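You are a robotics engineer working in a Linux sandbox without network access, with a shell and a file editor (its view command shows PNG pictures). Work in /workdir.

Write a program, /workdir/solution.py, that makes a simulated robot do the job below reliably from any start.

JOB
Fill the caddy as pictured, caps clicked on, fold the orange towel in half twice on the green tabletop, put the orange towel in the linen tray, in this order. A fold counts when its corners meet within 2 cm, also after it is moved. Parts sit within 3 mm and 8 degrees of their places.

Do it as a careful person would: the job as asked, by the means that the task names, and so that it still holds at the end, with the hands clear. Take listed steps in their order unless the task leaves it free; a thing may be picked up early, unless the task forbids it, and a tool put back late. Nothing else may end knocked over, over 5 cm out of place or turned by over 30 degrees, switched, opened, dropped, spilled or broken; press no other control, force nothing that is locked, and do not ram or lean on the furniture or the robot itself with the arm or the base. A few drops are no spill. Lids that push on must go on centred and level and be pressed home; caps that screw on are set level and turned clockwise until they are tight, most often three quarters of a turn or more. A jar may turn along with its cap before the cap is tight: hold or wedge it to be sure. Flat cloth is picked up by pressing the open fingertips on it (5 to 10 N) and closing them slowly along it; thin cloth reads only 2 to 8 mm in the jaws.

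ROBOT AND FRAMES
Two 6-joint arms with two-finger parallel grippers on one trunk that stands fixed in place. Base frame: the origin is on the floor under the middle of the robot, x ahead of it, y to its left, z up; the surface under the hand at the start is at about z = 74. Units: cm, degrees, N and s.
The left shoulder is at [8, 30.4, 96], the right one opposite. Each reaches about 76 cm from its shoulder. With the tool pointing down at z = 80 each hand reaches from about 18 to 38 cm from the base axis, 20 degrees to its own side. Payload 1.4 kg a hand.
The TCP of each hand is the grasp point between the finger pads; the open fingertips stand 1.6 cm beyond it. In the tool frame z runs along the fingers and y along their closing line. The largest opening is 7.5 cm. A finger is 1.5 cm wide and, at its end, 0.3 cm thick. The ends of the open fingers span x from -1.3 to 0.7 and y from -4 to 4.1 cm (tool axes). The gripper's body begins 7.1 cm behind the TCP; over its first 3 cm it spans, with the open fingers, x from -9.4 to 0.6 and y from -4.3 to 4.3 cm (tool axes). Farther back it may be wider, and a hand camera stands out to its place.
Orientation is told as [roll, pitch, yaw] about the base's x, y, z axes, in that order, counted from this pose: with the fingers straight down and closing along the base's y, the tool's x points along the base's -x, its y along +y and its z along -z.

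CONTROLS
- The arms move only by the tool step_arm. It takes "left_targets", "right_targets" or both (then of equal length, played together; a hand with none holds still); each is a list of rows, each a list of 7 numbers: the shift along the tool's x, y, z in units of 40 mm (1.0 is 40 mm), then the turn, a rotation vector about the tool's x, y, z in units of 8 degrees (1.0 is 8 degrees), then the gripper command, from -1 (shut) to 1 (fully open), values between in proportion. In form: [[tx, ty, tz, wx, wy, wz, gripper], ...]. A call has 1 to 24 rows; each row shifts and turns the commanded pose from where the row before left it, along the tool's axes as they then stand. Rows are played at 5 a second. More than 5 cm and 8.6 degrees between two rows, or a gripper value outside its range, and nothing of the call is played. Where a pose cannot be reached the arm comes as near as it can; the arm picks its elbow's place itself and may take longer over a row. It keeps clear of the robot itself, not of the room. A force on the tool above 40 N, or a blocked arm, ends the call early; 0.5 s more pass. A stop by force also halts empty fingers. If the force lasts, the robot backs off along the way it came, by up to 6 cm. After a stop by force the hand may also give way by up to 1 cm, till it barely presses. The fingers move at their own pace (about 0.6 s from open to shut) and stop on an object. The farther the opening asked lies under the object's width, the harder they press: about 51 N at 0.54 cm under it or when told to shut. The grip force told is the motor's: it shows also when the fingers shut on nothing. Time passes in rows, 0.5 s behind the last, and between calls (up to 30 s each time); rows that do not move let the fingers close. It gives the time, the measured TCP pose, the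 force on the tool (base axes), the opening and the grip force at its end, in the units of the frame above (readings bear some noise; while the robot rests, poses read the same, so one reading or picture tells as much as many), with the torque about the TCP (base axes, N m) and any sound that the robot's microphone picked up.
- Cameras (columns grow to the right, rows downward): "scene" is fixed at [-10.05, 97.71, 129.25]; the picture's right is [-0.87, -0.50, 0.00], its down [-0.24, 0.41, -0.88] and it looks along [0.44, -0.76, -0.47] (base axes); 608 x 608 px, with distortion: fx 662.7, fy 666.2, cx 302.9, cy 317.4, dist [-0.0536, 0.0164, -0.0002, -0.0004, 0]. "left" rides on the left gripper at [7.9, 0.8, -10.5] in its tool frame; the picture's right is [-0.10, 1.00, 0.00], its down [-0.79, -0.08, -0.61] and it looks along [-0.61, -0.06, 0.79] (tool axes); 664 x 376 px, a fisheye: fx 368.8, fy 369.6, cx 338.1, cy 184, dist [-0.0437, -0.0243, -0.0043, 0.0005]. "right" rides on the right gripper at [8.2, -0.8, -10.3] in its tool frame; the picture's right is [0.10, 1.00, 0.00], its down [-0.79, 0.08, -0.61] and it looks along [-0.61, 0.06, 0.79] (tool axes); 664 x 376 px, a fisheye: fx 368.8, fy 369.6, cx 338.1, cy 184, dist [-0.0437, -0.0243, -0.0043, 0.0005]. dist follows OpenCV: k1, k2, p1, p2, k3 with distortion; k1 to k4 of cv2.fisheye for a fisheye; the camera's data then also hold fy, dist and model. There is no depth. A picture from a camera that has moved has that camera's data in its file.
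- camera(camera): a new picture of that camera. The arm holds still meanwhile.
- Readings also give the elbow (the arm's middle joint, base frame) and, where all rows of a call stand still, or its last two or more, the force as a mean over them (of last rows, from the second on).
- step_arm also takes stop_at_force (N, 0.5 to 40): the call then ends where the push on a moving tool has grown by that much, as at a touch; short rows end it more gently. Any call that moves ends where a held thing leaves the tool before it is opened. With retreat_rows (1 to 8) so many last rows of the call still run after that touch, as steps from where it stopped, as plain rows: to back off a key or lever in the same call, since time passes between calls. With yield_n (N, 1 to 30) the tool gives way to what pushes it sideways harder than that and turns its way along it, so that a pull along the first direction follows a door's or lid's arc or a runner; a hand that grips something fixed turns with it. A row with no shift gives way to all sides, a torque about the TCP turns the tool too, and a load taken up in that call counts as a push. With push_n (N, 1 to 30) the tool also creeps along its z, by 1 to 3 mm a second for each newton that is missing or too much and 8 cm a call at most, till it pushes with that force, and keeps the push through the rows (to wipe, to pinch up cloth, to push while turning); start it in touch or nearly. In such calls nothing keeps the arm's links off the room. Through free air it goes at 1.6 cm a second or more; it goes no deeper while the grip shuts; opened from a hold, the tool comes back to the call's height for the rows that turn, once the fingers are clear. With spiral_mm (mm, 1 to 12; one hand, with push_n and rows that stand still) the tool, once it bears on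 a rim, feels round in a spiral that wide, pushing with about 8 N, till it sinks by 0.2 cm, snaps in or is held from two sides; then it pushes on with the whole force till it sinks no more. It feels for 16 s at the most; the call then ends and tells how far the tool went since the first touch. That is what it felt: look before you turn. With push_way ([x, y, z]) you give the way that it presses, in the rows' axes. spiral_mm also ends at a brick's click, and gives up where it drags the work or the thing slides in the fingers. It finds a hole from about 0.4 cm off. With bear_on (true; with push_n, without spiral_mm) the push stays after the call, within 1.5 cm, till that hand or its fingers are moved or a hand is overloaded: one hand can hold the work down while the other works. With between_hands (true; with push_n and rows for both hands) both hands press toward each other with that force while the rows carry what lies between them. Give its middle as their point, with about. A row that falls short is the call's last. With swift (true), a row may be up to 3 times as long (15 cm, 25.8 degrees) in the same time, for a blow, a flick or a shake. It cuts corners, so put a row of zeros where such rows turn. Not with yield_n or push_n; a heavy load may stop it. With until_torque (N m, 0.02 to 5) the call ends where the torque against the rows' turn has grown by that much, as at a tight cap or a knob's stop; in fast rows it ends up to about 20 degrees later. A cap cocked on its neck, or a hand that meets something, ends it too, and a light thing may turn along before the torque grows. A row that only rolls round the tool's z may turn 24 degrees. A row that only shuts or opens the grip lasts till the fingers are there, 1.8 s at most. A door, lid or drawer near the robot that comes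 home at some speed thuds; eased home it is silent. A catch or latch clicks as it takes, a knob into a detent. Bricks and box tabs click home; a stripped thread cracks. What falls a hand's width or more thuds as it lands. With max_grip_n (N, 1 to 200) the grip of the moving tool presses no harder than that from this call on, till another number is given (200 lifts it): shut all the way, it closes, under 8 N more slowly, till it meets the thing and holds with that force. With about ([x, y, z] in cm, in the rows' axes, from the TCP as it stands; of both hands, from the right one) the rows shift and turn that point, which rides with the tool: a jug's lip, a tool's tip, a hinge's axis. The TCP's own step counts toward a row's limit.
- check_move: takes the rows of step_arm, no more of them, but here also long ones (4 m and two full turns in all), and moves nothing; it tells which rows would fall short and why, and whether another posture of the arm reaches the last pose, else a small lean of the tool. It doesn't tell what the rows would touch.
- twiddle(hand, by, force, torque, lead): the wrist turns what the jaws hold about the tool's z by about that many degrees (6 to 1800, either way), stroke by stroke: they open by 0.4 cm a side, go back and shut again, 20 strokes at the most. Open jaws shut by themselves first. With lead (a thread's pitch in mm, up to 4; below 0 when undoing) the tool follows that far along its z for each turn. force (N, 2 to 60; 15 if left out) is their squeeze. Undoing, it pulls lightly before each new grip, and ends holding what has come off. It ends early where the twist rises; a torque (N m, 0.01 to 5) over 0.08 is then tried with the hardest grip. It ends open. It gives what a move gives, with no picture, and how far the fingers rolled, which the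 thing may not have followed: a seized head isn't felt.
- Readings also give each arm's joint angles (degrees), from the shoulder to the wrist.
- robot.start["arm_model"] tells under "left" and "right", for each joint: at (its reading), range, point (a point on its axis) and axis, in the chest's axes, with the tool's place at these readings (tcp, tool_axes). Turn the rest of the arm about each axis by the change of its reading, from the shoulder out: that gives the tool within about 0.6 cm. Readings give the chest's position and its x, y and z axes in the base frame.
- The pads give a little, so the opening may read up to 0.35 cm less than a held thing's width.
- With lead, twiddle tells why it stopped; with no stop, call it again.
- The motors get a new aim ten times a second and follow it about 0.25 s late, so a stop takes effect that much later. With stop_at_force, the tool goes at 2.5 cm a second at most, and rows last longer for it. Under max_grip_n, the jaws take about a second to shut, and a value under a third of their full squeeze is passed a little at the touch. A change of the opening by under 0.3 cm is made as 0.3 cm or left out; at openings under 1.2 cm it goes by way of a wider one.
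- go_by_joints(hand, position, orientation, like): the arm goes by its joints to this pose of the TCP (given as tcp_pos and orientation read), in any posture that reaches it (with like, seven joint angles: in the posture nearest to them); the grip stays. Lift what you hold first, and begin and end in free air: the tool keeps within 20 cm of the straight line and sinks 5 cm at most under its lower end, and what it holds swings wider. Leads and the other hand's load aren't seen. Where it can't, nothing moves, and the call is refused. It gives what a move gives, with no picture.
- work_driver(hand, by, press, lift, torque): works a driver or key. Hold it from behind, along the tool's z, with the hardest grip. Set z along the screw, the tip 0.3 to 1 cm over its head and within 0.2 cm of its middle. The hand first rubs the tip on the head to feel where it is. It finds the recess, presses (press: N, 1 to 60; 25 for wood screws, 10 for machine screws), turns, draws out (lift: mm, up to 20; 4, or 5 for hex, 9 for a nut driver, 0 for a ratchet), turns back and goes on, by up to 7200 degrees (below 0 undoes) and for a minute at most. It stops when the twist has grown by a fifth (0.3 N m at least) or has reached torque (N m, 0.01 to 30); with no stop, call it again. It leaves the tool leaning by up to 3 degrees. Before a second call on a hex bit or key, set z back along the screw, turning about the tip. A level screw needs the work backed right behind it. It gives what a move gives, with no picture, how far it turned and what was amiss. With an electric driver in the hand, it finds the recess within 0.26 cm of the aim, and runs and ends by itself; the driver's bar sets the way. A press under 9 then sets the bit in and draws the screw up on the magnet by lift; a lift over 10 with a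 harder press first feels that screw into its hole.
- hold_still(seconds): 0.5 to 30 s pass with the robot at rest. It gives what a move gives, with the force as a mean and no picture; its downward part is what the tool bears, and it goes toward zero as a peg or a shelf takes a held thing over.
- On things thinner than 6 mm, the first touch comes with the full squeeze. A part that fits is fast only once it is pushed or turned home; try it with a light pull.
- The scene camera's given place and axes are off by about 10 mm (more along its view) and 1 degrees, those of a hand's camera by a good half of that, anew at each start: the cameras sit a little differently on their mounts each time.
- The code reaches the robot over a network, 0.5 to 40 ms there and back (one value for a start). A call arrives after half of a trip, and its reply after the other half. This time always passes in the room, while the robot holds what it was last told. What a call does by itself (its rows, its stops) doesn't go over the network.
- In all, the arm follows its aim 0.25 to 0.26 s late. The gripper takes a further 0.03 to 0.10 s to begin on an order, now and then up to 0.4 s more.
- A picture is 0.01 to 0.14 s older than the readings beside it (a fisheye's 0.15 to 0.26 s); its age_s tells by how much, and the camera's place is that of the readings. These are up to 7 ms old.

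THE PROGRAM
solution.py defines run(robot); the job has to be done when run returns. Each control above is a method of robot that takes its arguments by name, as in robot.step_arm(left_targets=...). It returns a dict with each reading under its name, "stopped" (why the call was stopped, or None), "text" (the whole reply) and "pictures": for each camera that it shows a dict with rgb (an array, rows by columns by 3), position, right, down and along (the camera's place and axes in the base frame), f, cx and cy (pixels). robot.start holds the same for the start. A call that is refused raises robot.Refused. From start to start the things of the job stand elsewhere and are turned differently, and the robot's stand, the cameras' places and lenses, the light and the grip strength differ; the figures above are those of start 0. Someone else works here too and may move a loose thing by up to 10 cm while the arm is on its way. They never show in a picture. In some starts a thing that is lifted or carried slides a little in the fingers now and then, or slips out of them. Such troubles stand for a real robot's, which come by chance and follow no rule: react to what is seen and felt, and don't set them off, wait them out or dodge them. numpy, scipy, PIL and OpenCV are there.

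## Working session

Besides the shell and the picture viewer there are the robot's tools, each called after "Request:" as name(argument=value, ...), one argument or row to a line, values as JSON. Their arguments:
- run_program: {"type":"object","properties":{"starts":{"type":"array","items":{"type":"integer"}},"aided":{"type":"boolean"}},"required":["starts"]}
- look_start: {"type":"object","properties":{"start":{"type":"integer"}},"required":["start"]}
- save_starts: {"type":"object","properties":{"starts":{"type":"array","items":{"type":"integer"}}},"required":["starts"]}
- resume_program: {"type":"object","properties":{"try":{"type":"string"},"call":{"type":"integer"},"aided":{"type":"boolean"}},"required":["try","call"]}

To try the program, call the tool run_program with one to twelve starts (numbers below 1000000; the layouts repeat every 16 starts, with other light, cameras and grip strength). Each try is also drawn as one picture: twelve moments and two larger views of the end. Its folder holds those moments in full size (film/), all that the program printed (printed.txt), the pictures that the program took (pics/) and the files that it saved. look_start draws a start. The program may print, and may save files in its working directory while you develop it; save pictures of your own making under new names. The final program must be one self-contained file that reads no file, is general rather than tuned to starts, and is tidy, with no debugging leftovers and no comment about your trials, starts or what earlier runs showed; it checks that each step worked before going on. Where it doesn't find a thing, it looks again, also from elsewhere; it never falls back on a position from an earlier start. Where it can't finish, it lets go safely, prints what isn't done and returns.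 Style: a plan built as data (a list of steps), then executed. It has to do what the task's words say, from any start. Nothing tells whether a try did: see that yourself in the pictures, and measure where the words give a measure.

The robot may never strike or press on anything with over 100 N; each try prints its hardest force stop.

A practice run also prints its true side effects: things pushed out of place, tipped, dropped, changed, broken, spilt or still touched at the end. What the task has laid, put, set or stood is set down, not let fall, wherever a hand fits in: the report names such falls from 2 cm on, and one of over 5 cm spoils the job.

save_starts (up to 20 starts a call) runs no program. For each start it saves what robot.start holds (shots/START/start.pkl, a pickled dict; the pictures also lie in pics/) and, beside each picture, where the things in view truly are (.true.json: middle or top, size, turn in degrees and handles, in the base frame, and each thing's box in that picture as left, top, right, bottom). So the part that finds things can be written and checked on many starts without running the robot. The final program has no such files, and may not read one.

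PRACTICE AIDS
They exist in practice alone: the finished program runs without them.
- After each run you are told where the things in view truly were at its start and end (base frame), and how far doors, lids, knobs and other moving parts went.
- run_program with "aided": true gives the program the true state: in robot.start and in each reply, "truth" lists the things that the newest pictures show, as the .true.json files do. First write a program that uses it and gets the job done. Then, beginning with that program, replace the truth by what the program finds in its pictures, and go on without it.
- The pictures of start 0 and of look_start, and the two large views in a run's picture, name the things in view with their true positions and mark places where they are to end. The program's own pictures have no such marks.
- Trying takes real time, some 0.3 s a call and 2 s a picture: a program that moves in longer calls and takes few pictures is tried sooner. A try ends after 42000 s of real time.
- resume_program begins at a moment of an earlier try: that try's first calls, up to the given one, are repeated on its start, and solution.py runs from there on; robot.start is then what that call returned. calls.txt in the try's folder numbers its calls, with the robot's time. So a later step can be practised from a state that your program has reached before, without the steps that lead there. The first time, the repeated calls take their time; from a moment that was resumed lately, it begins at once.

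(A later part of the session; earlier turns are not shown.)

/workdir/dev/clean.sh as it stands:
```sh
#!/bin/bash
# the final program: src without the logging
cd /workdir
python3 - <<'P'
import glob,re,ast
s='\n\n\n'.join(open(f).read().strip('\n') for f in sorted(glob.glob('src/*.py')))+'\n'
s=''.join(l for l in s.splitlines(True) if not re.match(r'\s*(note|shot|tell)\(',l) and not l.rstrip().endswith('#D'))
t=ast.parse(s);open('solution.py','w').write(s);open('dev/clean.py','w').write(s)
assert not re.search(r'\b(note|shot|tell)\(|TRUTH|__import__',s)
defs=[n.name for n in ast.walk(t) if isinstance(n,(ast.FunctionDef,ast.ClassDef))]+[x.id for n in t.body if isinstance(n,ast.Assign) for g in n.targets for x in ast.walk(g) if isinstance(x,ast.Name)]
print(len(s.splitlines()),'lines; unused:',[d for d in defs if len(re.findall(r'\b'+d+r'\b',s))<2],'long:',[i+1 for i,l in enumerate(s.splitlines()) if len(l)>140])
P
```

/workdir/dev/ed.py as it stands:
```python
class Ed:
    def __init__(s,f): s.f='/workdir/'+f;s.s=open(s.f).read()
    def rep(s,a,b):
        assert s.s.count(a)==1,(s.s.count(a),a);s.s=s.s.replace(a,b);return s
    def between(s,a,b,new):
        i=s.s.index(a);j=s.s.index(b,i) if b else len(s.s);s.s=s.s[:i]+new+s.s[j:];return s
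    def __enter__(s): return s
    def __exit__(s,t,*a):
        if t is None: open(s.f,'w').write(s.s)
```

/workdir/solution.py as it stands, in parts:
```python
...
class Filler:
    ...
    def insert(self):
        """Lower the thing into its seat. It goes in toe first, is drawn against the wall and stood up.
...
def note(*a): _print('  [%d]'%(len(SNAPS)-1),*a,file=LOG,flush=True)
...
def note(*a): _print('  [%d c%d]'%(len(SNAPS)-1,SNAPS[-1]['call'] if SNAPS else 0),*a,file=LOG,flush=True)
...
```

```bash
cd /workdir && python3 - <<'P'
import sys,re;sys.path.insert(0,'dev')
from ed import Ed
with Ed('src/40_scene.py') as e:
    e.s=''.join(l for l in e.s.splitlines(True) if 'note("follow"' not in l)
P
dev/clean.sh && diff solution.py dev/solution_099.py; sed -n 1,330p solution.py
```

```text
2823 lines; unused: [] long: []
1633c1633,1634
<         self.hold, planned, sightings = hold, thing.pose(), []
---
>         self.hold = hold
>         planned = thing.pose()
1638,1639c1639
<             sightings.append(self.spots(thing))
<             if not sightings[-1] and (not thing.found or (stage == 0 and len(tried) < 3)):
---
>             if not self.spots(thing) and (not thing.found or (stage == 0 and len(tried) < 3)):
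1655c1655
<             if thing.holder is None and any(sightings):
---
>             if thing.holder is None:
1657,1658d1656
<             elif thing.holder is None:
<                 thing.lose()
import copy
import functools
import itertools
import math
from collections import namedtuple

import cv2
import numpy as np
from scipy import ndimage
from scipy.optimize import lsq_linear
from scipy.spatial import ConvexHull
from scipy.spatial.distance import cdist
from scipy.spatial.transform import Rotation

TABLE_Z = 74.0
UP = np.array([0.0, 0.0, 1.0])
HANDS = ("left", "right")
TOOL_DOWN = np.diag([-1.0, 1.0, -1.0])


class Trouble(Exception):
    """A step did not work out."""


class Stopped(Trouble):
    """The robot ended a move early."""


class Undone(Trouble):
    """The work that a step builds on has to be done again."""


# ---------------------------------------------------------------- geometry

def vec(*values):
    return np.array(values, float)


def unit(v):
    return v / np.maximum(np.linalg.norm(v, axis=-1, keepdims=True), 1e-9)


def norm(v):
    return float(np.linalg.norm(v))


def cross(a, b):
    return a[..., [1, 2, 0]] * b[..., [2, 0, 1]] - a[..., [2, 0, 1]] * b[..., [1, 2, 0]]


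def squared(R):
    return Rotation.from_matrix(R).as_matrix()


def rot(rotvec):
    return cv2.Rodrigues(np.asarray(rotvec, float))[0]


def rotvec(R):
    return Rotation.from_matrix(R).as_rotvec()


def wrap(angle, period=360.0):
    return (angle + period / 2) % period - period / 2


def bearing(v):
    return math.degrees(math.atan2(v[1], v[0]))


def heading(degrees):
    return vec(math.cos(math.radians(degrees)), math.sin(math.radians(degrees)), 0.0)


def turn_z(degrees):
    return rot(UP * math.radians(degrees))


def tool_axes(roll=0.0, pitch=0.0, yaw=0.0):
    return Rotation.from_euler("xyz", [roll, pitch, yaw], degrees=True).as_matrix() @ TOOL_DOWN


def tool_angles(R):
    return Rotation.from_matrix(R @ TOOL_DOWN.T).as_euler("xyz", degrees=True)


def pose(position=(0, 0, 0), R=None):
    T = np.eye(4)
    T[:3, 3] = position
    if R is not None:
        T[:3, :3] = R
    return T


def inverse(T):
    return pose(-T[:3, :3].T @ T[:3, 3], T[:3, :3].T)


def apply(T, points):
    return np.asarray(points, float) @ T[:3, :3].T + T[:3, 3]


def shifted(T, shift):
    return pose(T[:3, 3] + shift, T[:3, :3])


def nudged(T, step):
    """T after a shift and a turn about its origin, both in the outer frame."""
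    return pose(T[:3, 3] + step[:3], rot(step[3:]) @ T[:3, :3])


def difference(A, B):
    """The step that takes pose B to pose A."""
    return np.r_[A[:3, 3] - B[:3, 3], rotvec(A[:3, :3] @ B[:3, :3].T)]


def blend(A, B, share):
    return nudged(A, share * difference(B, A))


def steps_between(A, B, step):
    gap = difference(B, A)
    return max(1, math.ceil(norm(gap[:3]) / step), math.ceil(math.degrees(norm(gap[3:])) / min(6.5, 3 * step)))


def lattice(x, y, z, spacing=1.2):
    axes = [np.linspace(low, high, 1 + math.ceil((high - low) / spacing)) for low, high in (x, y, z)]
    return np.stack(np.meshgrid(*axes), axis=-1).reshape(-1, 3)


def camera_pose(picture):
    return pose(picture["position"], squared(np.array([picture["right"], picture["down"], picture["along"]]).T))


def tilt_of(T):
    return math.degrees(math.acos(np.clip(T[2, 2], -1, 1)))


# ---------------------------------------------------------------- arms

WIDEST = 7.5
PAD = vec(-0.12, 0.0, 0.9)
HAND_BODY = np.vstack([lattice((-10, 1), (-4.3, 4.3), (-6.8, -6.8)), lattice((-10, 1), (-4.3, 4.3), (-9, -9), 2.2),
                       lattice((-7, -1), (-2.9, 2.9), (-20, -11), 3), lattice((7.8, 10.6), (-2, 2), (-13, -10.2), 1.5),
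                       lattice((0, 8), (-1, 1), (-12.5, -12.5), 2), lattice((-8, 1), (-6.2, 6.2), (-7.1, -7.1), 3.1)])


def from_trunk(points):
    """How far points keep from the platform and the columns that the arms stand on."""
    x, y, z = points[:, 0], np.abs(points[:, 1]), points[:, 2]
    platform = np.linalg.norm(np.maximum([x - 15.5, y - 45, z - 85], 0), axis=0)
    column = np.maximum(np.hypot(x - 7, y - 30.4) - 5.2, z - 104)
    return min(platform.min(), column.min())


class Kinematics:
    """One arm's joints as the robot describes them."""

    JOINTS = [0, 1, 3, 4, 5, 6]
    STRAIGHTEST = 19.0

    def __init__(self, model, chest):
        self.zero = np.array(model["at"])[self.JOINTS]
        self.limits = np.array(model["range"], float)[self.JOINTS]
        self.limits[2, 0] = self.STRAIGHTEST
        self.points = np.array(model["point"])[self.JOINTS] + chest
        self.axes = unit(np.array(model["axis"])[self.JOINTS])
        self.tool = pose(np.array(model["tcp"]) + chest, squared(np.array(model["tool_axes"]).T))

    def chain(self, q):
        """The tool's pose, and each joint's point and axis."""
        R, t = np.eye(3), np.zeros(3)
        points, axes = np.empty((6, 3)), np.empty((6, 3))
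        for i in range(6):
            points[i], axes[i] = R @ self.points[i] + t, R @ self.axes[i]
            R = R @ rot(self.axes[i] * math.radians(q[i] - self.zero[i]))
            t = points[i] - R @ self.points[i]
        return pose(t, R) @ self.tool, points, axes

    def forward(self, q):
        return self.chain(q)[0]

    def levers(self, q, point):
        """How a point riding with the tool moves, in cm for each radian of each joint."""
        T, points, axes = self.chain(q)
        return cross(axes, apply(T, point) - points).T

    def weight_torques(self, q):
        """Roughly what the arm's own weight puts on each joint, in N m."""
        T, points, axes = self.chain(q)
        middles = np.array([points[0], (points[1] + points[2]) / 2, (points[2] + points[3]) / 2,
                            (points[3] + points[4]) / 2, points[5], apply(T, (-4, 0, -9))])
        weights = np.triu(np.tile(vec(0, 12, 10, 4.5, 4, 7), (6, 1)))
        arms = weights @ middles - weights.sum(axis=1, keepdims=True) * points
        return np.einsum("ij,ij->i", cross(arms, -UP), axes) / 100

    def solve(self, T, near, margin=0.0):
        """Joint angles for a tool pose, or None where it is out of reach."""
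        low, high = self.limits[:, 0] + margin, self.limits[:, 1] - margin
        low[2] += 2 * margin
        q = np.clip(np.array(near, float), low, high)
        for _ in range(30):
            now, points, axes = self.chain(q)
            miss = np.r_[T[:3, 3] - now[:3, 3], 20 * cv2.Rodrigues(T[:3, :3] @ now[:3, :3].T)[0].ravel()]
            if norm(miss) < 0.004:
                return q
            J = np.vstack([cross(axes, now[:3, 3] - points).T, 20 * axes.T])
            step = np.degrees(np.linalg.solve(J.T @ J + 0.3 * np.eye(6), J.T @ miss))
            moved = np.clip(q + step * min(1.0, 30 / np.abs(step).max()), low, high)
            if np.abs(moved - q).max() < 1e-3 + 0.05 * min(np.abs(step).max(), 30):
                break
            q = moved
        return None


class Arm:
    """An arm's readings and commands, and how its true pose differs from them.

    errors holds the camera's slip on its mount (6), the joints' offsets (6), their flex under
    weight (3) and further offsets that hold only near the present posture (6).
    """

    ERRORS = np.r_[np.zeros(12), 0.04, 0.06, 0.45, np.zeros(6)]
    SPREADS = vec(0.6, 0.5, 0.6, 0.6, 0.6, 0.6, 0.7, 1.2, 1.2, 2.2, 2.2, 2.2, 0.06, 0.1, 0.25,
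                  0.15, 0.15, 0.2, 0.4, 0.4, 0.4)
    SLACK = vec(0.14, 0.08, 0.05, 0, 0.03, 0)
    STIFFNESS = vec(80, 80, 80, 10.5, 10.5, 10.5)
    WORTH_TURNING = vec(0.5, 1.3, 0.9, 0.5, 0.12, 1.5)

    def __init__(self, name, start):
        self.name, self.side = name, 1 if name == "left" else -1
        self.kin = Kinematics(start["arm_model"][name], vec(*start["chest position"]))
        self.errors = self.ERRORS.copy()
        self.lag = np.outer([-1, 0, 1], [0.2, 0.8, 0.55, 0.45, 0.3, 0.35])
        self.read(start)
        self.mount = inverse(self.kin.forward(self.q)) @ camera_pose(start["pictures"][name])
        self.opening, self.travelled, self.adrift = WIDEST, 0.0, True
        self.restart(self.q)

    def restart(self, aim):
        self.aim, self.goal = aim.copy(), aim.copy()
        self.way, self.lead, self.push = np.zeros(6, int), np.zeros(6), np.zeros(3)

    def read(self, reply):
        coarse = np.array(reply[f"{self.name}_joint angles"])[Kinematics.JOINTS]
        told = pose(reply[f"{self.name}_tcp_pos"], tool_axes(*reply[f"{self.name}_orientation"]))
        fine = self.kin.solve(told, coarse, -5)
        self.q = coarse if fine is None else fine
        self.width, self.force = reply[f"{self.name}_width"], vec(*reply[f"{self.name}_force"])

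    def bend(self, q, errors):
        return errors[6:12] + errors[15:] + np.r_[0, errors[12:15], errors[14], 0] * self.kin.weight_torques(q)

    def pose_at(self, q, errors=None):
        return self.kin.forward(q + self.bend(q, self.errors if errors is None else errors))

    def pose(self, errors=None):
        """Where the tool truly is."""
        return self.pose_at(self.here, errors)

    @property
    def here(self):
        return self.q - self.SLACK * self.way

    def camera(self, errors=None):
        errors = self.errors if errors is None else errors
        return self.pose(errors) @ nudged(np.eye(4), np.r_[errors[:3], np.radians(errors[3:6])]) @ self.mount

    def joints_for(self, T, near=None, margin=0.0):
        """The readings at which the tool is truly at T, or None."""
        if near is None:
            turn = bearing(T[:3, 3] - self.kin.points[0])
            lean = math.atan2(T[:3, 2] @ heading(turn), -T[2, 2])
            yaw = bearing(-rot(lean * cross(UP, heading(turn))) @ T[:3, 0])
            near = vec(-self.side * turn, 20, 85, 70 - math.degrees(lean), 90, self.side * wrap(yaw - turn))
        true = self.kin.solve(T, near, -5)
        if true is None:
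            return None
        q = true - self.bend(true - self.bend(true, self.errors), self.errors)
        inside = (q >= self.kin.limits[:, 0] + margin).all() and (q <= self.kin.limits[:, 1] - margin).all()
        return q if inside and q[2] >= Kinematics.STRAIGHTEST + 4 * margin else None

    def reaches(self, *poses, margin=2.5):
        for T in poses:
            q = self.joints_for(T, margin=margin)
            if q is None or from_trunk(apply(self.kin.forward(q), HAND_BODY)) < 0.5:
                return False
        return True

    def along(self, poses, start=None):
        """Joint angles for a run of poses."""
        path = [self.here if start is None else start]
        for T in poses:
            path.append(self.joints_for(T, path[-1], -1.0))
            if path[-1] is None:
                raise Trouble(f"the {self.name} hand cannot reach {T[:3, 3].round(1)}")
        return path[1:]

    def line(self, T, step=3.0, start=None):
        """A straight path to T, from here or from the end of another path."""
        first = self.pose() if start is None else self.pose_at(start)
        count = steps_between(first, T, step)
        return self.along([blend(first, T, (i + 1) / count) for i in range(count)], start)

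    def swing(self, T, start=None):
        """A path to T on which all joints turn evenly, bowed outward where it passes the trunk."""
        start = self.here if start is None else start
        end = self.joints_for(T)
        if end is None:
            raise Trouble(f"the {self.name} hand cannot reach {T[:3, 3].round(1)}")
        count = max(steps_between(self.pose_at(start), T, 3.6), math.ceil(np.abs(end - start).max() / 9))
        return [self.off_trunk(start + (end - start) * i / count) for i in range(1, count)] + [end]

    def off_trunk(self, q):
        T = self.kin.forward(q)
        shifts = np.outer(np.arange(0, 7, 0.5), unit((T[:3, 3] - self.kin.points[0]) * (1, 1, 0)))
        free = (self.kin.solve(shifted(T, shift), q) for shift in shifts if from_trunk(apply(T, HAND_BODY) + shift) > 0.5)
        return next((joints for joints in free if joints is not None), q)

    def creep(self, T, point, step):
        """A short path that brings a point of the tool to its place at T.

        A joint that turns back jumps, so none does for a small gain: the tool leans a little instead.
        """
        start, goal = self.here, self.along([T])[0]
        need = goal - start
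        held = (need * self.way < 0) & (np.abs(need) < self.WORTH_TURNING)
        low, high = np.where(held & (self.way > 0), -1e-4, -60.0), np.where(held & (self.way < 0), 1e-4, 60.0)
        _, _, axes = self.kin.chain(goal)
        J = np.vstack([self.kin.levers(goal, point) * [[1], [1], [0.6]], 3.0 * axes.T])
```

```bash
cd /workdir && sed -n 330,497p solution.py; sed -n 276,316p src/80_towel.py
```

```text
        J = np.vstack([self.kin.levers(goal, point) * [[1], [1], [0.6]], 3.0 * axes.T])
        change = lsq_linear(J, J @ need, (low, high)).x
        change[(change * self.way < 0) & (np.abs(change) < 0.12)] = 0
        count = steps_between(self.pose(), T, step)
        return [start + change * (i + 1) / count for i in range(count)]

    def aims(self, path, push):
        """Where to aim the joints along a path: ahead by their friction, and by their spring for a push."""
        aims, before, aim = [], self.here, self.aim
        for q, pushing in zip(path, np.linspace(self.push, push, len(path) + 1)[1:]):
            moving = np.abs(q - before) > 0.025
            way = np.where(moving, np.sign(q - before), self.way).astype(int)
            self.lead = np.where(way == self.way, self.lead, self.lag[way + 1, range(6)])
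            spring = np.degrees(pushing @ self.kin.levers(q, PAD) / 100 / self.STIFFNESS)
            wanted = q + self.SLACK * way + self.lead + spring
            aim = wanted if pushing.any() or self.push.any() else np.where(moving, wanted, aim)
            aims.append(np.clip(aim, self.kin.limits[:, 0] + 0.3, self.kin.limits[:, 1] - 0.3))
            self.way, self.push, self.goal, before = way, pushing, q, np.where(moving, q, before)
        return aims

    def astray(self):
        """Whether the tool stands far from where it was sent."""
        gap = difference(self.kin.forward(self.goal), self.kin.forward(self.q))
        return norm(gap[:3]) > 4.0 or math.degrees(norm(gap[3:])) > 14

    def rows_needed(self, old, new):
        for parts in itertools.count(1):
            poses = [self.kin.forward(q) for q in np.linspace(old, new, parts + 1)]
            gaps = [difference(b, a) for a, b in zip(poses, poses[1:])]
            if all(norm(gap[:3]) < 4.6 and math.degrees(norm(gap[3:])) < 8.0 for gap in gaps):
                return parts

    def row(self, aim, opening):
        step = difference(inverse(self.kin.forward(self.aim)) @ self.kin.forward(aim), np.eye(4))
        self.aim, self.opening = aim, opening
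        return np.r_[step[:3] / 4, np.degrees(step[3:]) / 8, np.clip(2 * opening / WIDEST - 1, -1, 1)].tolist()

    def learn_lag(self, moved):
        """Note how far each joint has stayed behind its aim."""
        seen, usual = self.aim - self.q, self.lag[self.way + 1, range(6)]
        self.lead = np.clip(seen, usual - 0.9, usual + 0.9)
        for joint in np.flatnonzero((np.abs(moved) > 1.5) & (self.way != 0)):
            self.lag[self.way[joint] + 1, joint] += 0.12 * (self.lead[joint] - usual[joint])


class Rig:
    """Moves the robot."""

    def __init__(self, robot):
        self.robot, self.heard, self.time = robot, "", 0.0
        self.arms = self.left, self.right = [Arm(name, robot.start) for name in HANDS]

    def take(self, reply):
        self.heard += str(reply.get("heard") or "")
        self.time = reply.get("t", self.time)
        for arm in self.arms:
            before = arm.q
            arm.read(reply)
            arm.travelled += norm(arm.q - before)

    def settle(self, arm):
        """In free air, give an arm whose aim is unknown a known one again, about where it stands."""
        for shift in ((0, 0, 0), (0, 0, 2), (-3, 0, 0), (2, 0, -1)):
            T = shifted(arm.kin.forward(arm.q), shift)
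            aim = arm.kin.solve(T, arm.q, 0.3)
            if aim is None or not arm.adrift:
                continue
            try:
                reply = self.robot.go_by_joints(hand=arm.name, position=T[:3, 3].tolist(),
                                                orientation=tool_angles(T[:3, :3]).tolist(),
                                                like=np.insert(aim, 2, 0.0).tolist())
            except self.robot.Refused:
                continue
            self.take(reply)
            arm.adrift = bool(reply["stopped"])
            arm.restart(arm.q if arm.adrift else aim)

    def send(self, rows, **options):
        """Play each arm's rows. After an early stop the arms are aimed at where they stand."""
        count = len(next(iter(rows.values())))
        for first in range(0, count, 24):
            reply = self.robot.step_arm(**{f"{arm.name}_targets": rows[arm][first:first + 24] for arm in rows}, **options)
            self.take(reply)
            astray = "out of reach" in reply["text"] or (first + 24 >= count and any(arm.astray() for arm in rows))
            if reply["stopped"] or astray:
                for arm in rows:
                    arm.restart(arm.q)
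                    arm.adrift = True
                raise Stopped(reply["stopped"] or "the arm did not follow")

    def play(self, paths, opening=None, push=(0, 0, 0), rest=0, **options):
        """Run the arms along their paths, while the jaws go to an opening and the push grows to a force."""
        count = max(len(path) for path in paths.values())
        began = {arm: arm.q for arm in paths}
        plans = {}
        for arm, path in paths.items():
            aims = arm.aims(list(path) + [path[-1]] * (count - len(path)), vec(*push))
            openings = np.linspace(arm.opening, arm.opening if opening is None else opening, count + 1)[1:]
            plans[arm] = list(zip(aims, openings))
        rows = {arm: [] for arm in paths}
        for i in range(count + rest):
            steps = {arm: (arm.aim, *plan[min(i, count - 1)]) for arm, plan in plans.items()}
            parts = max(arm.rows_needed(old, aim) for arm, (old, aim, _) in steps.items())
            for arm, (old, aim, width) in steps.items():
                rows[arm] += [arm.row(old + (aim - old) * (k + 1) / parts, width) for k in range(parts)]
        self.send(rows, **options)
        for arm in paths:
            if not arm.push.any():
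                arm.learn_lag(arm.q - began[arm])

    def move(self, arm, T, step=3.0, **options):
        self.play({arm: arm.line(T, step)}, **options)

    def set_jaws(self, arms, opening, rows=1, rest=1, **options):
        """Open or shut the jaws with the aims left as they are."""
        widths = {arm: [*np.linspace(arm.opening, opening, rows + 1)[1:], *[opening] * rest] for arm in arms}
        try:
            self.send({arm: [arm.row(arm.aim, width) for width in widths[arm]] for arm in arms}, **options)
        except Stopped:
            if opening == 0 or any(abs(arm.width - opening) > 0.6 for arm in arms):
                raise

    def creep(self, arm, T, point=PAD, step=0.4, **options):
        self.play({arm: arm.creep(T, point, step)}, **options)

    def trim(self, arm, T, point=PAD, within=0.1, tries=2):
        """Work off what friction has left of the way to T."""
        for _ in range(tries):
            if norm((apply(T, point) - apply(arm.pose(), point)) * (1, 1, 0.4)) > within:
                self.creep(arm, T, point)

    def rise(self, arm, level):
        """Lift the hand to a level, straight up at first."""
        now = arm.pose()
        if now[2, 3] < level - 0.5:
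            path = arm.line(self.raised(arm, now, min(level, now[2, 3] + 5)), 2.0)
            self.play({arm: path + arm.line(self.raised(arm, now, level), 3.0, path[-1])})
        self.settle(arm)

    def travel(self, arm, T, level=90.0, opening=None, rest=2):
        """Go to T with the TCP no lower than the level on the way across."""
        if arm.adrift:
            self.rise(arm, level)
        now, path = arm.pose(), []
        if now[2, 3] < level - 0.5:
            path = arm.line(self.raised(arm, now, level))
        over = self.raised(arm, T, level)
        path += arm.swing(over, path[-1] if path else None)
        if over[2, 3] > T[2, 3]:
            path += arm.line(T, 2.5, path[-1])
        self.play({arm: path}, opening, rest=rest)

    @staticmethod
    def raised(arm, T, level):
        """A pose that the arm reaches straight above T, drawn in and leant if need be."""
        high = shifted(T, max(0.0, level - T[2, 3]) * UP)
        outward = unit((T[:3, 3] - arm.kin.points[0]) * (1, 1, 0))
        for lean in range(0, 40, 4):
            leant = nudged(high, np.r_[0, 0, 0, math.radians(lean) * cross(outward, UP)])
            if arm.reaches(leant, margin=2.0):
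                return leant
        return high


# ---------------------------------------------------------------- pictures

OTHER, TABLE, BLUE, GREEN, PINK, ORANGE, YELLOW, WOOD, PALE, GREY, DARK, UNSEEN = range(12)


        The lowest point of a hanging towel is a corner, so taking it in turns leads to a diagonal. When that is
        laid out, the other corners trail on two flaps, and changing over to the upper one gives a long edge.
        From then on both hands change over, which turns the towel over each time, until they have a good hold
        of an edge that lay flat.
        """
        older, poor_holds = self.right, itertools.count(1)
        self.take_first()
        for _ in range(20):
            if not all(map(self.hands.holds, self.arms)):
                older = next(filter(self.hands.holds, self.arms))
                self.trail(older)
                self.take_tail(self.hands.other(older), *self.lanes[older.name])
            self.middle = apply(self.spreading, (8, 0, 0))
            self.stretch()
            if self.has_long_edge() and (min(arm.width for arm in self.arms) > FULL_LOOP[0] or next(poor_holds) > 2):
                return
            diagonal = self.span > LENGTH + 1.5
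            self.lay_out(22.0 if diagonal else 25.0)
            if diagonal:
                if not self.change_over(self.right, 17.0):
                    self.take_tail(self.right, *apply(self.spreading, [(18, -29, 0), (6, 5, 0)]))
                    self.change_over(self.left)
            elif self.span < LENGTH - 8:
                self.release(older)
            elif self.change_over(older):
                self.change_over(self.hands.other(older), beyond=LENGTH - 7)
        raise Trouble("the towel will not spread")

    # ---- the first fold

    def over(self, edge, short, height, slack=0.0):
        """The pinches from which the held edge would fall some way short of the edge on the table."""
        middle, along = sum(edge.corners.values()) / 2, unit(edge.corners[self.left] - edge.corners[self.right])
        out, pinches = cross(along, UP), {}
        for arm in self.arms:
            flap = CORNER_FLAP if short or (arm.width > FULL_LOOP[0] and edge.bulges[arm] < 0.3) else SHORT_FLAP
            aside = (self.span - slack) / 2 * along + SKEW * out
            point = middle - (flap + short) * out + ALLOWANCE * along + arm.side * aside + height * UP
            pinches[arm] = Pinch(point, out, 6.0, within_twist(arm, point, bearing(-arm.side * along)), 0, 0)
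        return pinches
```

```bash
cd /workdir && cat src/70_cloth.py src/75_hands.py
```

```text
# ---------------------------------------------------------------- the towel in pictures

CLOTH = 0.5
PACE = 0.15

# A corner of the towel's outline: its point, the ways of its two edges (the cloth lies anticlockwise from
# the first), how far it is from being a sharp meeting of straight edges, and how far from it other cloth lies on top.
Corner = namedtuple("Corner", "point edges flaw clear")


def inward(corner):
    return unit(corner.edges[0] + corner.edges[1])


def line_through(points):
    """The middle, direction and scatter of points that lie along a line."""
    middle = points.mean(axis=0)
    _, spread, axes = np.linalg.svd(points - middle, full_matrices=False)
    return middle, axes[0] * np.sign(axes[0] @ (points[-1] - points[0])), spread[1] / math.sqrt(len(points))


def meeting(a, along_a, b, along_b):
    return a + along_a * cross(b - a, along_b)[2] / (cross(along_a, along_b)[2] or 1e-9)


class Silhouette:
    """The towel's outline in a picture, laid on the table: evenly spaced points, anticlockwise from above."""

    def __init__(self, view, thick=CLOTH):
        self.view = view
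        core = cv2.morphologyEx((view.labels == ORANGE).astype(np.uint8), cv2.MORPH_OPEN, np.ones((5, 5), np.uint8))
        rim = (cv2.dilate(core, np.ones((11, 11), np.uint8)) > 0) & (view.ruddy > 0.27) & (view.labels != UNSEEN)
        self.mask, self.loops = np.zeros(core.shape, np.uint8), []
        for contour in cv2.findContours(rim.astype(np.uint8), cv2.RETR_EXTERNAL, cv2.CHAIN_APPROX_NONE)[0]:
            if cv2.contourArea(contour) > 250:
                self.trace(contour, thick)

    def trace(self, contour, thick):
        view, pixels = self.view, contour[:, 0].astype(float)
        smooth = ndimage.gaussian_filter1d(pixels, 2.0, axis=0, mode="wrap")
        normals = unit(np.roll(smooth, -1, axis=0) - np.roll(smooth, 1, axis=0))[:, ::-1] * (-1, 1)
        pixels = ndimage.gaussian_filter1d(pixels, 0.8, axis=0, mode="wrap") + 0.3 * normals
        foot = view.on_level(pixels, TABLE_Z)
        if np.median(foot[:, 0]) > 85 or np.median(np.abs(foot[:, 1])) > 75:
            return
        cv2.fillPoly(self.mask, [contour], 1)
        beyond = np.array([view.labels_at(pixels + reach * normals) for reach in (3, 6, 9)])
        free = (beyond != UNSEEN).all(axis=0) & view.showing(1 << TABLE | 1 << DARK, beyond).any(axis=0)
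        ground = view.on_level(smooth, TABLE_Z)
        out = cross(np.roll(ground, -1, axis=0) - np.roll(ground, 1, axis=0), UP[None])
        turned_away = np.einsum("ij,ij->i", out, foot - view.eye) > 0
        points = view.on_level(pixels, TABLE_Z + thick * ndimage.uniform_filter1d(turned_away * 1.0, 3, mode="wrap"))
        points[:, 2] = TABLE_Z
        run = np.r_[0, np.cumsum(np.minimum(np.linalg.norm(np.diff(points, axis=0), axis=1), 3.0))]
        even = np.arange(0, run[-1], PACE)
        self.loops.append((np.column_stack([np.interp(even, run, axis) for axis in points.T]), np.interp(even, run, free) > 0.99))

    def border(self):
        """The points at which the towel meets the bare table."""
        return np.vstack([np.zeros((0, 3))] + [points[free] for points, free in self.loops])

    def covers(self, points):
        """For points on the table: 1 where the towel shows, 0 where something else does, nan where nothing does."""
        pixels = self.view.project(points)
        shown = self.view.sample(self.mask, pixels.reshape(1, -1, 2)).reshape(pixels.shape[:-1])
        return np.where(self.view.labels_at(pixels) == UNSEEN, np.nan, shown)

    def seams(self):
        """The points at which an edge of the cloth lies on other cloth. It shows as a thin dark line."""
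        light = np.log(cv2.GaussianBlur(self.view.rgb[..., :2].sum(axis=2), (0, 0), 1.0) + 8)
        dark = cv2.morphologyEx(light, cv2.MORPH_BLACKHAT, cv2.getStructuringElement(cv2.MORPH_ELLIPSE, (11, 11))) > 0.07
        inner = cv2.erode(self.mask * (self.view.labels == ORANGE), np.ones((9, 9), np.uint8))
        lines, _ = ndimage.label(dark * inner)
        rows, columns = np.nonzero((lines > 0) & (np.bincount(lines.ravel())[lines] > 40))
        points, border = self.view.on_level(np.c_[columns, rows][::4], TABLE_Z + CLOTH), self.border()
        return points[cdist(points, border).min(axis=1, initial=99) > 1.2]

    def corners(self, reach=3.0):
        """Where two straight edges meet at about a right angle."""
        found, far, seams = [], round(reach / PACE), self.seams()
        for points, free in self.loops:
            if len(points) < 4 * far:
                continue
            ahead, behind = (unit(np.roll(points, -k, axis=0) - points) for k in (far // 2, -far // 2))
            bend = np.degrees(np.arctan2(cross(ahead, behind)[:, 2], np.einsum("ij,ij->i", ahead, behind))) % 360
            for i in np.flatnonzero((bend == ndimage.minimum_filter1d(bend, far, mode="wrap")) & (bend < 135)):
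                sides = [np.arange(i + 3 * way, i + far * way, way) % len(points) for way in (1, -1)]
                sides = [side[:np.argmin(np.r_[free[side], False])] for side in sides]
                if min(map(len, sides)) > 0.45 * far and free[i]:
                    (a, first, rough_a), (b, second, rough_b) = (line_through(points[side]) for side in sides)
                    point, angle = meeting(a, first, b, second), (bearing(second) - bearing(first)) % 360
                    blunt = np.linalg.norm(points[np.arange(i - 4, i + 5) % len(points)] - point, axis=1).min()
                    flaw = blunt + 4 * (rough_a + rough_b) + abs(angle - 90) / 60
                    found.append(Corner(point, np.array([first, second]), flaw, cdist([point], seams).min(initial=99)))
        return found

    def corner_near(self, point, within, flaw, fits=lambda corner: True):
        """The plainest corner near a point, or None."""
        corners = self.corners()
        note("corners", self.view.arm.name, point[:2], [(c.point[:2].round(1).tolist(), round(float(c.flaw), 2), round(bearing(inward(c))), round(c.clear)) for c in corners if c.flaw < 1.5 and norm(c.point - level(point)) < within + 4])
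        corners = [c for c in corners if c.flaw < flaw and norm(c.point - level(point)) < within and fits(c)]
        return min(corners, key=lambda c: c.flaw + 0.3 * norm(c.point - level(point)) / within, default=None)


def largest(mask):
    parts, _ = ndimage.label(mask)
    return parts == 1 + np.argmax(np.bincount(parts.ravel(), minlength=2)[1:])


class Stack:
    """The corners of the folded towel, seen from straight above. The guess at their place has x and y pointing out of the cloth."""

    GRID = np.arange(-9, 5, 0.08)
    X, Y = np.meshgrid(GRID, GRID)

    def __init__(self, view, guess):
        pixels = view.project(apply(guess, np.stack([self.X, self.Y, 0 * self.X], axis=-1)))
        self.seen = ndimage.binary_erosion(view.labels_at(pixels) != UNSEEN, iterations=4, border_value=1)
        self.cloth = largest(ndimage.binary_opening(self.seen & (view.sample(view.ruddy, pixels) > 0.4), iterations=2))
        self.light = np.log(view.sample(view.rgb, pixels) + 40)

    def slope(self, axis, smooth, colours=3):
        order = np.eye(3, dtype=int)[axis]
        slopes = ndimage.gaussian_filter(self.light[..., :colours], np.where(order, 1.5, (smooth, smooth, 0)), order)
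        return np.linalg.norm(slopes, axis=2)

    def edges(self, slope, axis, least):
        clear = slope > max(least, 4 * np.median(slope[self.cloth]))
        return self.seen & clear & (slope == ndimage.maximum_filter1d(slope, 9, axis))

    def top_corner(self):
        """Where the innermost edges meet, or None."""
        grid, x, y = self.GRID, self.X, self.Y
        ends, sides = np.where(self.cloth, y, -99).max(axis=0), np.where(self.cloth, x, -99).max(axis=1)
        if min(ends.max(), sides.max()) < -3.5:
            return None
        side = np.median(sides[np.abs(grid - ends.max() + 3) < 1])
        columns = np.abs(grid - side + 1.3) < 0.7
        if not columns.any():
            return None
        end = np.median(ends[columns])
        end = np.median(np.where(self.edges(self.slope(0, 3), 0, 0.016) & (y > end - 4), y, end).min(axis=0)[columns])
        sides = np.where(self.edges(self.slope(1, 3), 1, 0.03) & (x > side - 3), x, side).min(axis=1)
        return np.median(sides[np.abs(grid - end + 0.8) < 0.4]), end

    def lower_corners(self, side, end):
        """Where the side edges end that come out from under the top layer."""
        slope = self.slope(1, 1.2, 2)
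        edges = self.edges(slope, 1, 0.012) & (slope > 0.8 * self.slope(0, 1.2, 2)) & np.roll(self.cloth, 3, axis=1)
        numbers, count = ndimage.label(edges & (self.Y > end - 0.5) & (self.X > side - 5), np.ones((3, 3)))
        lines = (numbers == number + 1 for number in range(count))
        return [(self.X[line][-1], self.Y[line][-1] + 0.1) for line in lines if slope[line].sum() > 0.25 or line.sum() > 6]

    def gap(self):
        """How far apart the corners lie. Unless one shows under the top one, the gap is endless."""
        top = self.top_corner()
        corners = np.array([top, *self.lower_corners(*top)] if top else [(0, 0)])
        gap = cdist(corners, corners).max()
        return gap if gap > 0.4 else math.inf


class Footprint:
    """The part of the table that the towel covers, as far as several pictures agree on it."""

    GRID = lattice((10, 85), (-70, 35), (TABLE_Z + 0.3,) * 2, 0.5).reshape(211, 151, 3)

    def __init__(self, silhouettes):
        votes = np.array([silhouette.covers(self.GRID) for silhouette in silhouettes])
        self.mask = largest(ndimage.binary_opening((votes == 1).any(axis=0) & ~(votes == 0).any(axis=0)))
        self.points = self.GRID[self.mask] * (1, 1, 0) + TABLE_Z * UP
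        self.area = 0.25 * len(self.points)
        if self.area < 60:
            raise Trouble("the towel does not show")
        self.middle = self.points.mean(axis=0)

    def ends(self):
        """The two points that lie farthest apart."""
        hull = self.points[ConvexHull(self.points[:, :2]).vertices]
        return hull[list(np.unravel_index(cdist(hull, hull).argmax(), (len(hull),) * 2))]

    def rectangle(self):
        """The smallest rectangle around it: its middle, the way and the lengths of its sides, and how well it is filled."""
        corners = np.pad(cv2.boxPoints(cv2.minAreaRect(self.points[:, :2].astype(np.float32))), ((0, 0), (0, 1))).astype(float)
        long, short = sorted((corners[1] - corners[0], corners[2] - corners[1]), key=norm, reverse=True)
        size = norm(long) + 0.3, norm(short) + 0.3
        return level(corners.mean(axis=0)), unit(long), size, self.area / (size[0] * size[1])

    def ends_towards(self, way):
        """Points of the outline, a few centimetres apart, from the one that lies farthest some way."""
        rim, ends = self.GRID[self.mask & ~ndimage.binary_erosion(self.mask)], []
        for point in rim[np.argsort(-rim @ way)]:
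            if (point - self.middle) @ way > 0 and all(norm(point - end) > 2.5 for end in ends):
                ends.append(level(point))
        return ends

    def outward(self, point):
        """The way out of the towel at a point of its outline."""
        return unit(level(point) - self.points[np.linalg.norm(self.points - level(point), axis=1) < 7].mean(axis=0))
# ---------------------------------------------------------------- hands on cloth

TIP = vec(-0.12, 0.0, 1.65)
PRESS = 6.0

# A pinch: where the finger on the cloth stands, the way to the other finger, how far off that one starts,
# the hand's yaw and pitch, and the number of layers to take.
Pinch = namedtuple("Pinch", "point out opening yaw pitch layers")


def level(point, z=TABLE_Z):
    return vec(point[0], point[1], z)


def hand_at(tip, yaw, roll=0.0, pitch=0.0):
    """The hand with its fingertips at a point, rolled about a level line along its yaw."""
    R = tool_axes(roll, 0, yaw) @ TOOL_DOWN @ tool_axes(0, pitch, 0)
    return pose(vec(*tip) - R @ TIP, R)


def within_twist(arm, point, yaw):
    """The nearest yaw that the wrist can turn to at a point."""
    straight = bearing(point - arm.kin.points[0])
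    return straight + float(np.clip(wrap(yaw - straight), -110, 110))


def tip_of(arm):
    return apply(arm.pose(), TIP)


def leant(T, axis, angle):
    """A pose turned about a line through the fingertips."""
    return nudged(T @ pose(TIP), np.r_[0, 0, 0, math.radians(angle) * axis]) @ pose(-TIP)


def leant_out(arm, T, margin=3.0, hinged=False):
    """A pose leant away from the shoulder, as far as the arm needs to reach it.

    A hinged hand only rolls, so that cloth still hangs straight from it.
    """
    tip = apply(T, TIP)
    axis = cross(unit((tip - arm.kin.points[0]) * (1, 1, 0)), UP)
    if hinged:
        axis = unit(T[:3, 0] * (1, 1, 0) * (T[:3, 0] @ axis))
    for lean in (*range(0, 80, 2), *range(-2, -30, -2)):
        if arm.reaches(leant(T, axis, lean), margin=margin):
            return leant(T, axis, lean)
    raise Trouble(f"the {arm.name} hand cannot reach {tip.round(1)}")


def off_trunk(T):
    return from_trunk(apply(T, HAND_BODY)) > 2.8


class Hands:
    """Moves the two hands past each other, and pinches up cloth."""

    def __init__(self, rig, scene):
        self.rig, self.scene = rig, scene

    def other(self, arm):
        return self.rig.left if arm is self.rig.right else self.rig.right

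    def steer(self, goals, step=2.5, hinged=False, **options):
        """Take the fingertips on straight lines through lists of poses."""
        poses = {arm: [arm.pose()] for arm in goals}
        for ends in zip(*goals.values()):
            ends = {arm: leant_out(arm, T, 2.0, hinged) for arm, T in zip(goals, ends)}
            count = max(steps_between(poses[arm][-1], T, step) for arm, T in ends.items())
            for arm, T in ends.items():
                A, B = poses[arm][-1] @ pose(TIP), T @ pose(TIP)
                poses[arm] += [leant_out(arm, blend(A, B, (i + 1) / count) @ pose(-TIP), 0.5, hinged) for i in range(count)]
        paths = {arm: arm.along(poses[arm][1:]) for arm in goals}
        arm = next(iter(goals))
        theirs = paths.get(self.other(arm), itertools.repeat(None))
        gap = min(apart(arm, T, self.other(arm), q) for T, q in zip(poses[arm][1:], theirs))
        if gap < 2:  #D
            note("APART", gap)
        if gap < 0:
            raise Trouble("the hands would meet")
        for arm in goals:
            gaps = [clearance(self.scene, T, arm.opening, (self.scene.tray,)) for T in poses[arm]]
            if min(gaps) < 1:  #D
                note("NEAR", arm.name, min(gaps), poses[arm][np.argmin(gaps)][:3, 3])
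            if min(gaps) < min(gaps[0], 0) - 0.5:
                raise Trouble(f"something is in the {arm.name} hand's way")
        self.rig.play(paths, **options)

    def stand_by(self, arm):
        park(self.rig, arm)

    @staticmethod
    def pinching(pinch, width):
        """The hand in a pinch, at a width of its jaws. It is rolled so that the outer finger is on the table."""
        side = np.sign(heading(pinch.yaw + 90) @ pinch.out)
        slope = 0.44 * pinch.layers / max(width, 4.4)
        middle = pinch.point + (pinch.out * math.sqrt(1 - slope ** 2) + UP * slope) * width / 2
        return hand_at(middle, pinch.yaw, -side * math.degrees(math.asin(slope)), pinch.pitch)

    def plan(self, arm, point, out, opening, yaws=None, pitch=-15, layers=1):
        """The most comfortable pinch that the hand has room for, or None."""
        if yaws is None:
            yaws = sorted((wrap(bearing(out) + turn) for turn in (90, -90)), key=lambda yaw: abs(yaw - facing(arm, point)))
        for yaw, lean in itertools.product(yaws, (0, -5, -10, 5, -15, 10, -20, 15, -25, 20, -30, 25, 30, 35, 40)):
            pinch = Pinch(level(point), out, opening, yaw, pitch + lean, layers)
            wide, shut = self.pinching(pinch, opening), self.pinching(pinch, 0.0)
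            poses = wide, shut, self.pinching(pinch, 4.4), shifted(wide, 4 * UP)
            if (all(map(off_trunk, poses)) and arm.reaches(*poses) and clearance(self.scene, wide, opening) > 0.7
                    and min(apart(arm, T, self.other(arm)) for T in poses) > 1.0):
                return pinch
        return None

    def hover(self, arm, pinch, height):
        """Come to a height above a pinch, from the hand's own side or else from above."""
        T = shifted(self.pinching(pinch, pinch.opening), height * UP)
        aside = unit((tip_of(arm) - T[:3, 3]) * (1, 1, 0)) * min(5.0, norm((tip_of(arm) - T[:3, 3])[:2]))
        ways = [way for way in (shifted(T, aside + 3 * UP), shifted(T, 8 * UP)) if off_trunk(way) and arm.reaches(way)]
        self.steer({arm: [*ways[:1], T]}, 3.0, opening=pinch.opening, rest=2)

    def pinch(self, arm, pinch):
        """Pin the cloth with one finger and sweep its edge up with the other. Returns whether the hand holds it."""
        rig = self.rig
        rig.move(arm, self.pinching(pinch, pinch.opening), 0.7)
        rig.play({arm: [arm.goal] * 2}, push=-PRESS * UP, rest=1, max_grip_n=200)
        for _ in range(4):
            widths = np.linspace(arm.opening, 0, 2 + int(arm.opening / 0.45))[1:]
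            try:
                rig.play({arm: arm.along([self.pinching(pinch, width) for width in widths])}, 0.0, -PRESS * UP, rest=2)
                break
            except Stopped:
                note("STOP", arm.name, arm.force, arm.width, tip_of(arm))
                arm.adrift, arm.opening = False, arm.width
        rig.play({arm: [arm.goal] + arm.line(shifted(self.pinching(pinch, 0.0), 2 * UP), 0.7, arm.goal)}, rest=1)
        note("pinched", arm.name, pinch.point[:2], round(pinch.yaw), pinch.pitch, arm.width)
        return self.holds(arm)

    def let_go(self, pinches):
        """Open as the pinches were shut, so that the inner fingers stay put and the edges fall flat. Then rise."""
        opening = min(pinch.opening for pinch in pinches.values())
        widths = np.linspace(0, opening, 11)[1:]
        self.rig.play({arm: arm.along([leant_out(arm, self.pinching(pinch, width), 0.5) for width in widths])
                       for arm, pinch in pinches.items()}, opening, rest=4)
        self.steer({arm: [shifted(arm.pose(), 3 * UP)] for arm in pinches}, 1.0, rest=2)

    @staticmethod
    def holds(arm):
        return arm.opening < 0.1 and 0.12 < arm.width < 3.5
```

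```bash
cd /workdir && python3 - <<'P'
import sys;sys.path.insert(0,'dev')
from ed import Ed
with Ed('src/10_geometry.py') as e:
    e.s='"""Fills the caddy, folds the towel in half twice and lays it in the linen tray. The plan stands at the end of the file."""\n\n'+e.s.lstrip('\n')
P
dev/clean.sh && cp solution.py dev/solution_101.py && python3 -c "import solution" && head -4 solution.py && grep -n -i -E "open\(|imwrite|pickle|truth|start [0-9]|trial|debug" solution.py; ls -d runs/*_start1[3-9]? | sed 's/.*start//' | sort -n | uniq | tail -3
```

```text
2825 lines; unused: [] long: []
"""Fills the caddy, folds the towel in half twice and lays it in the linen tray. The plan stands at the end of the file."""

import copy
import functools
134
135
136
```

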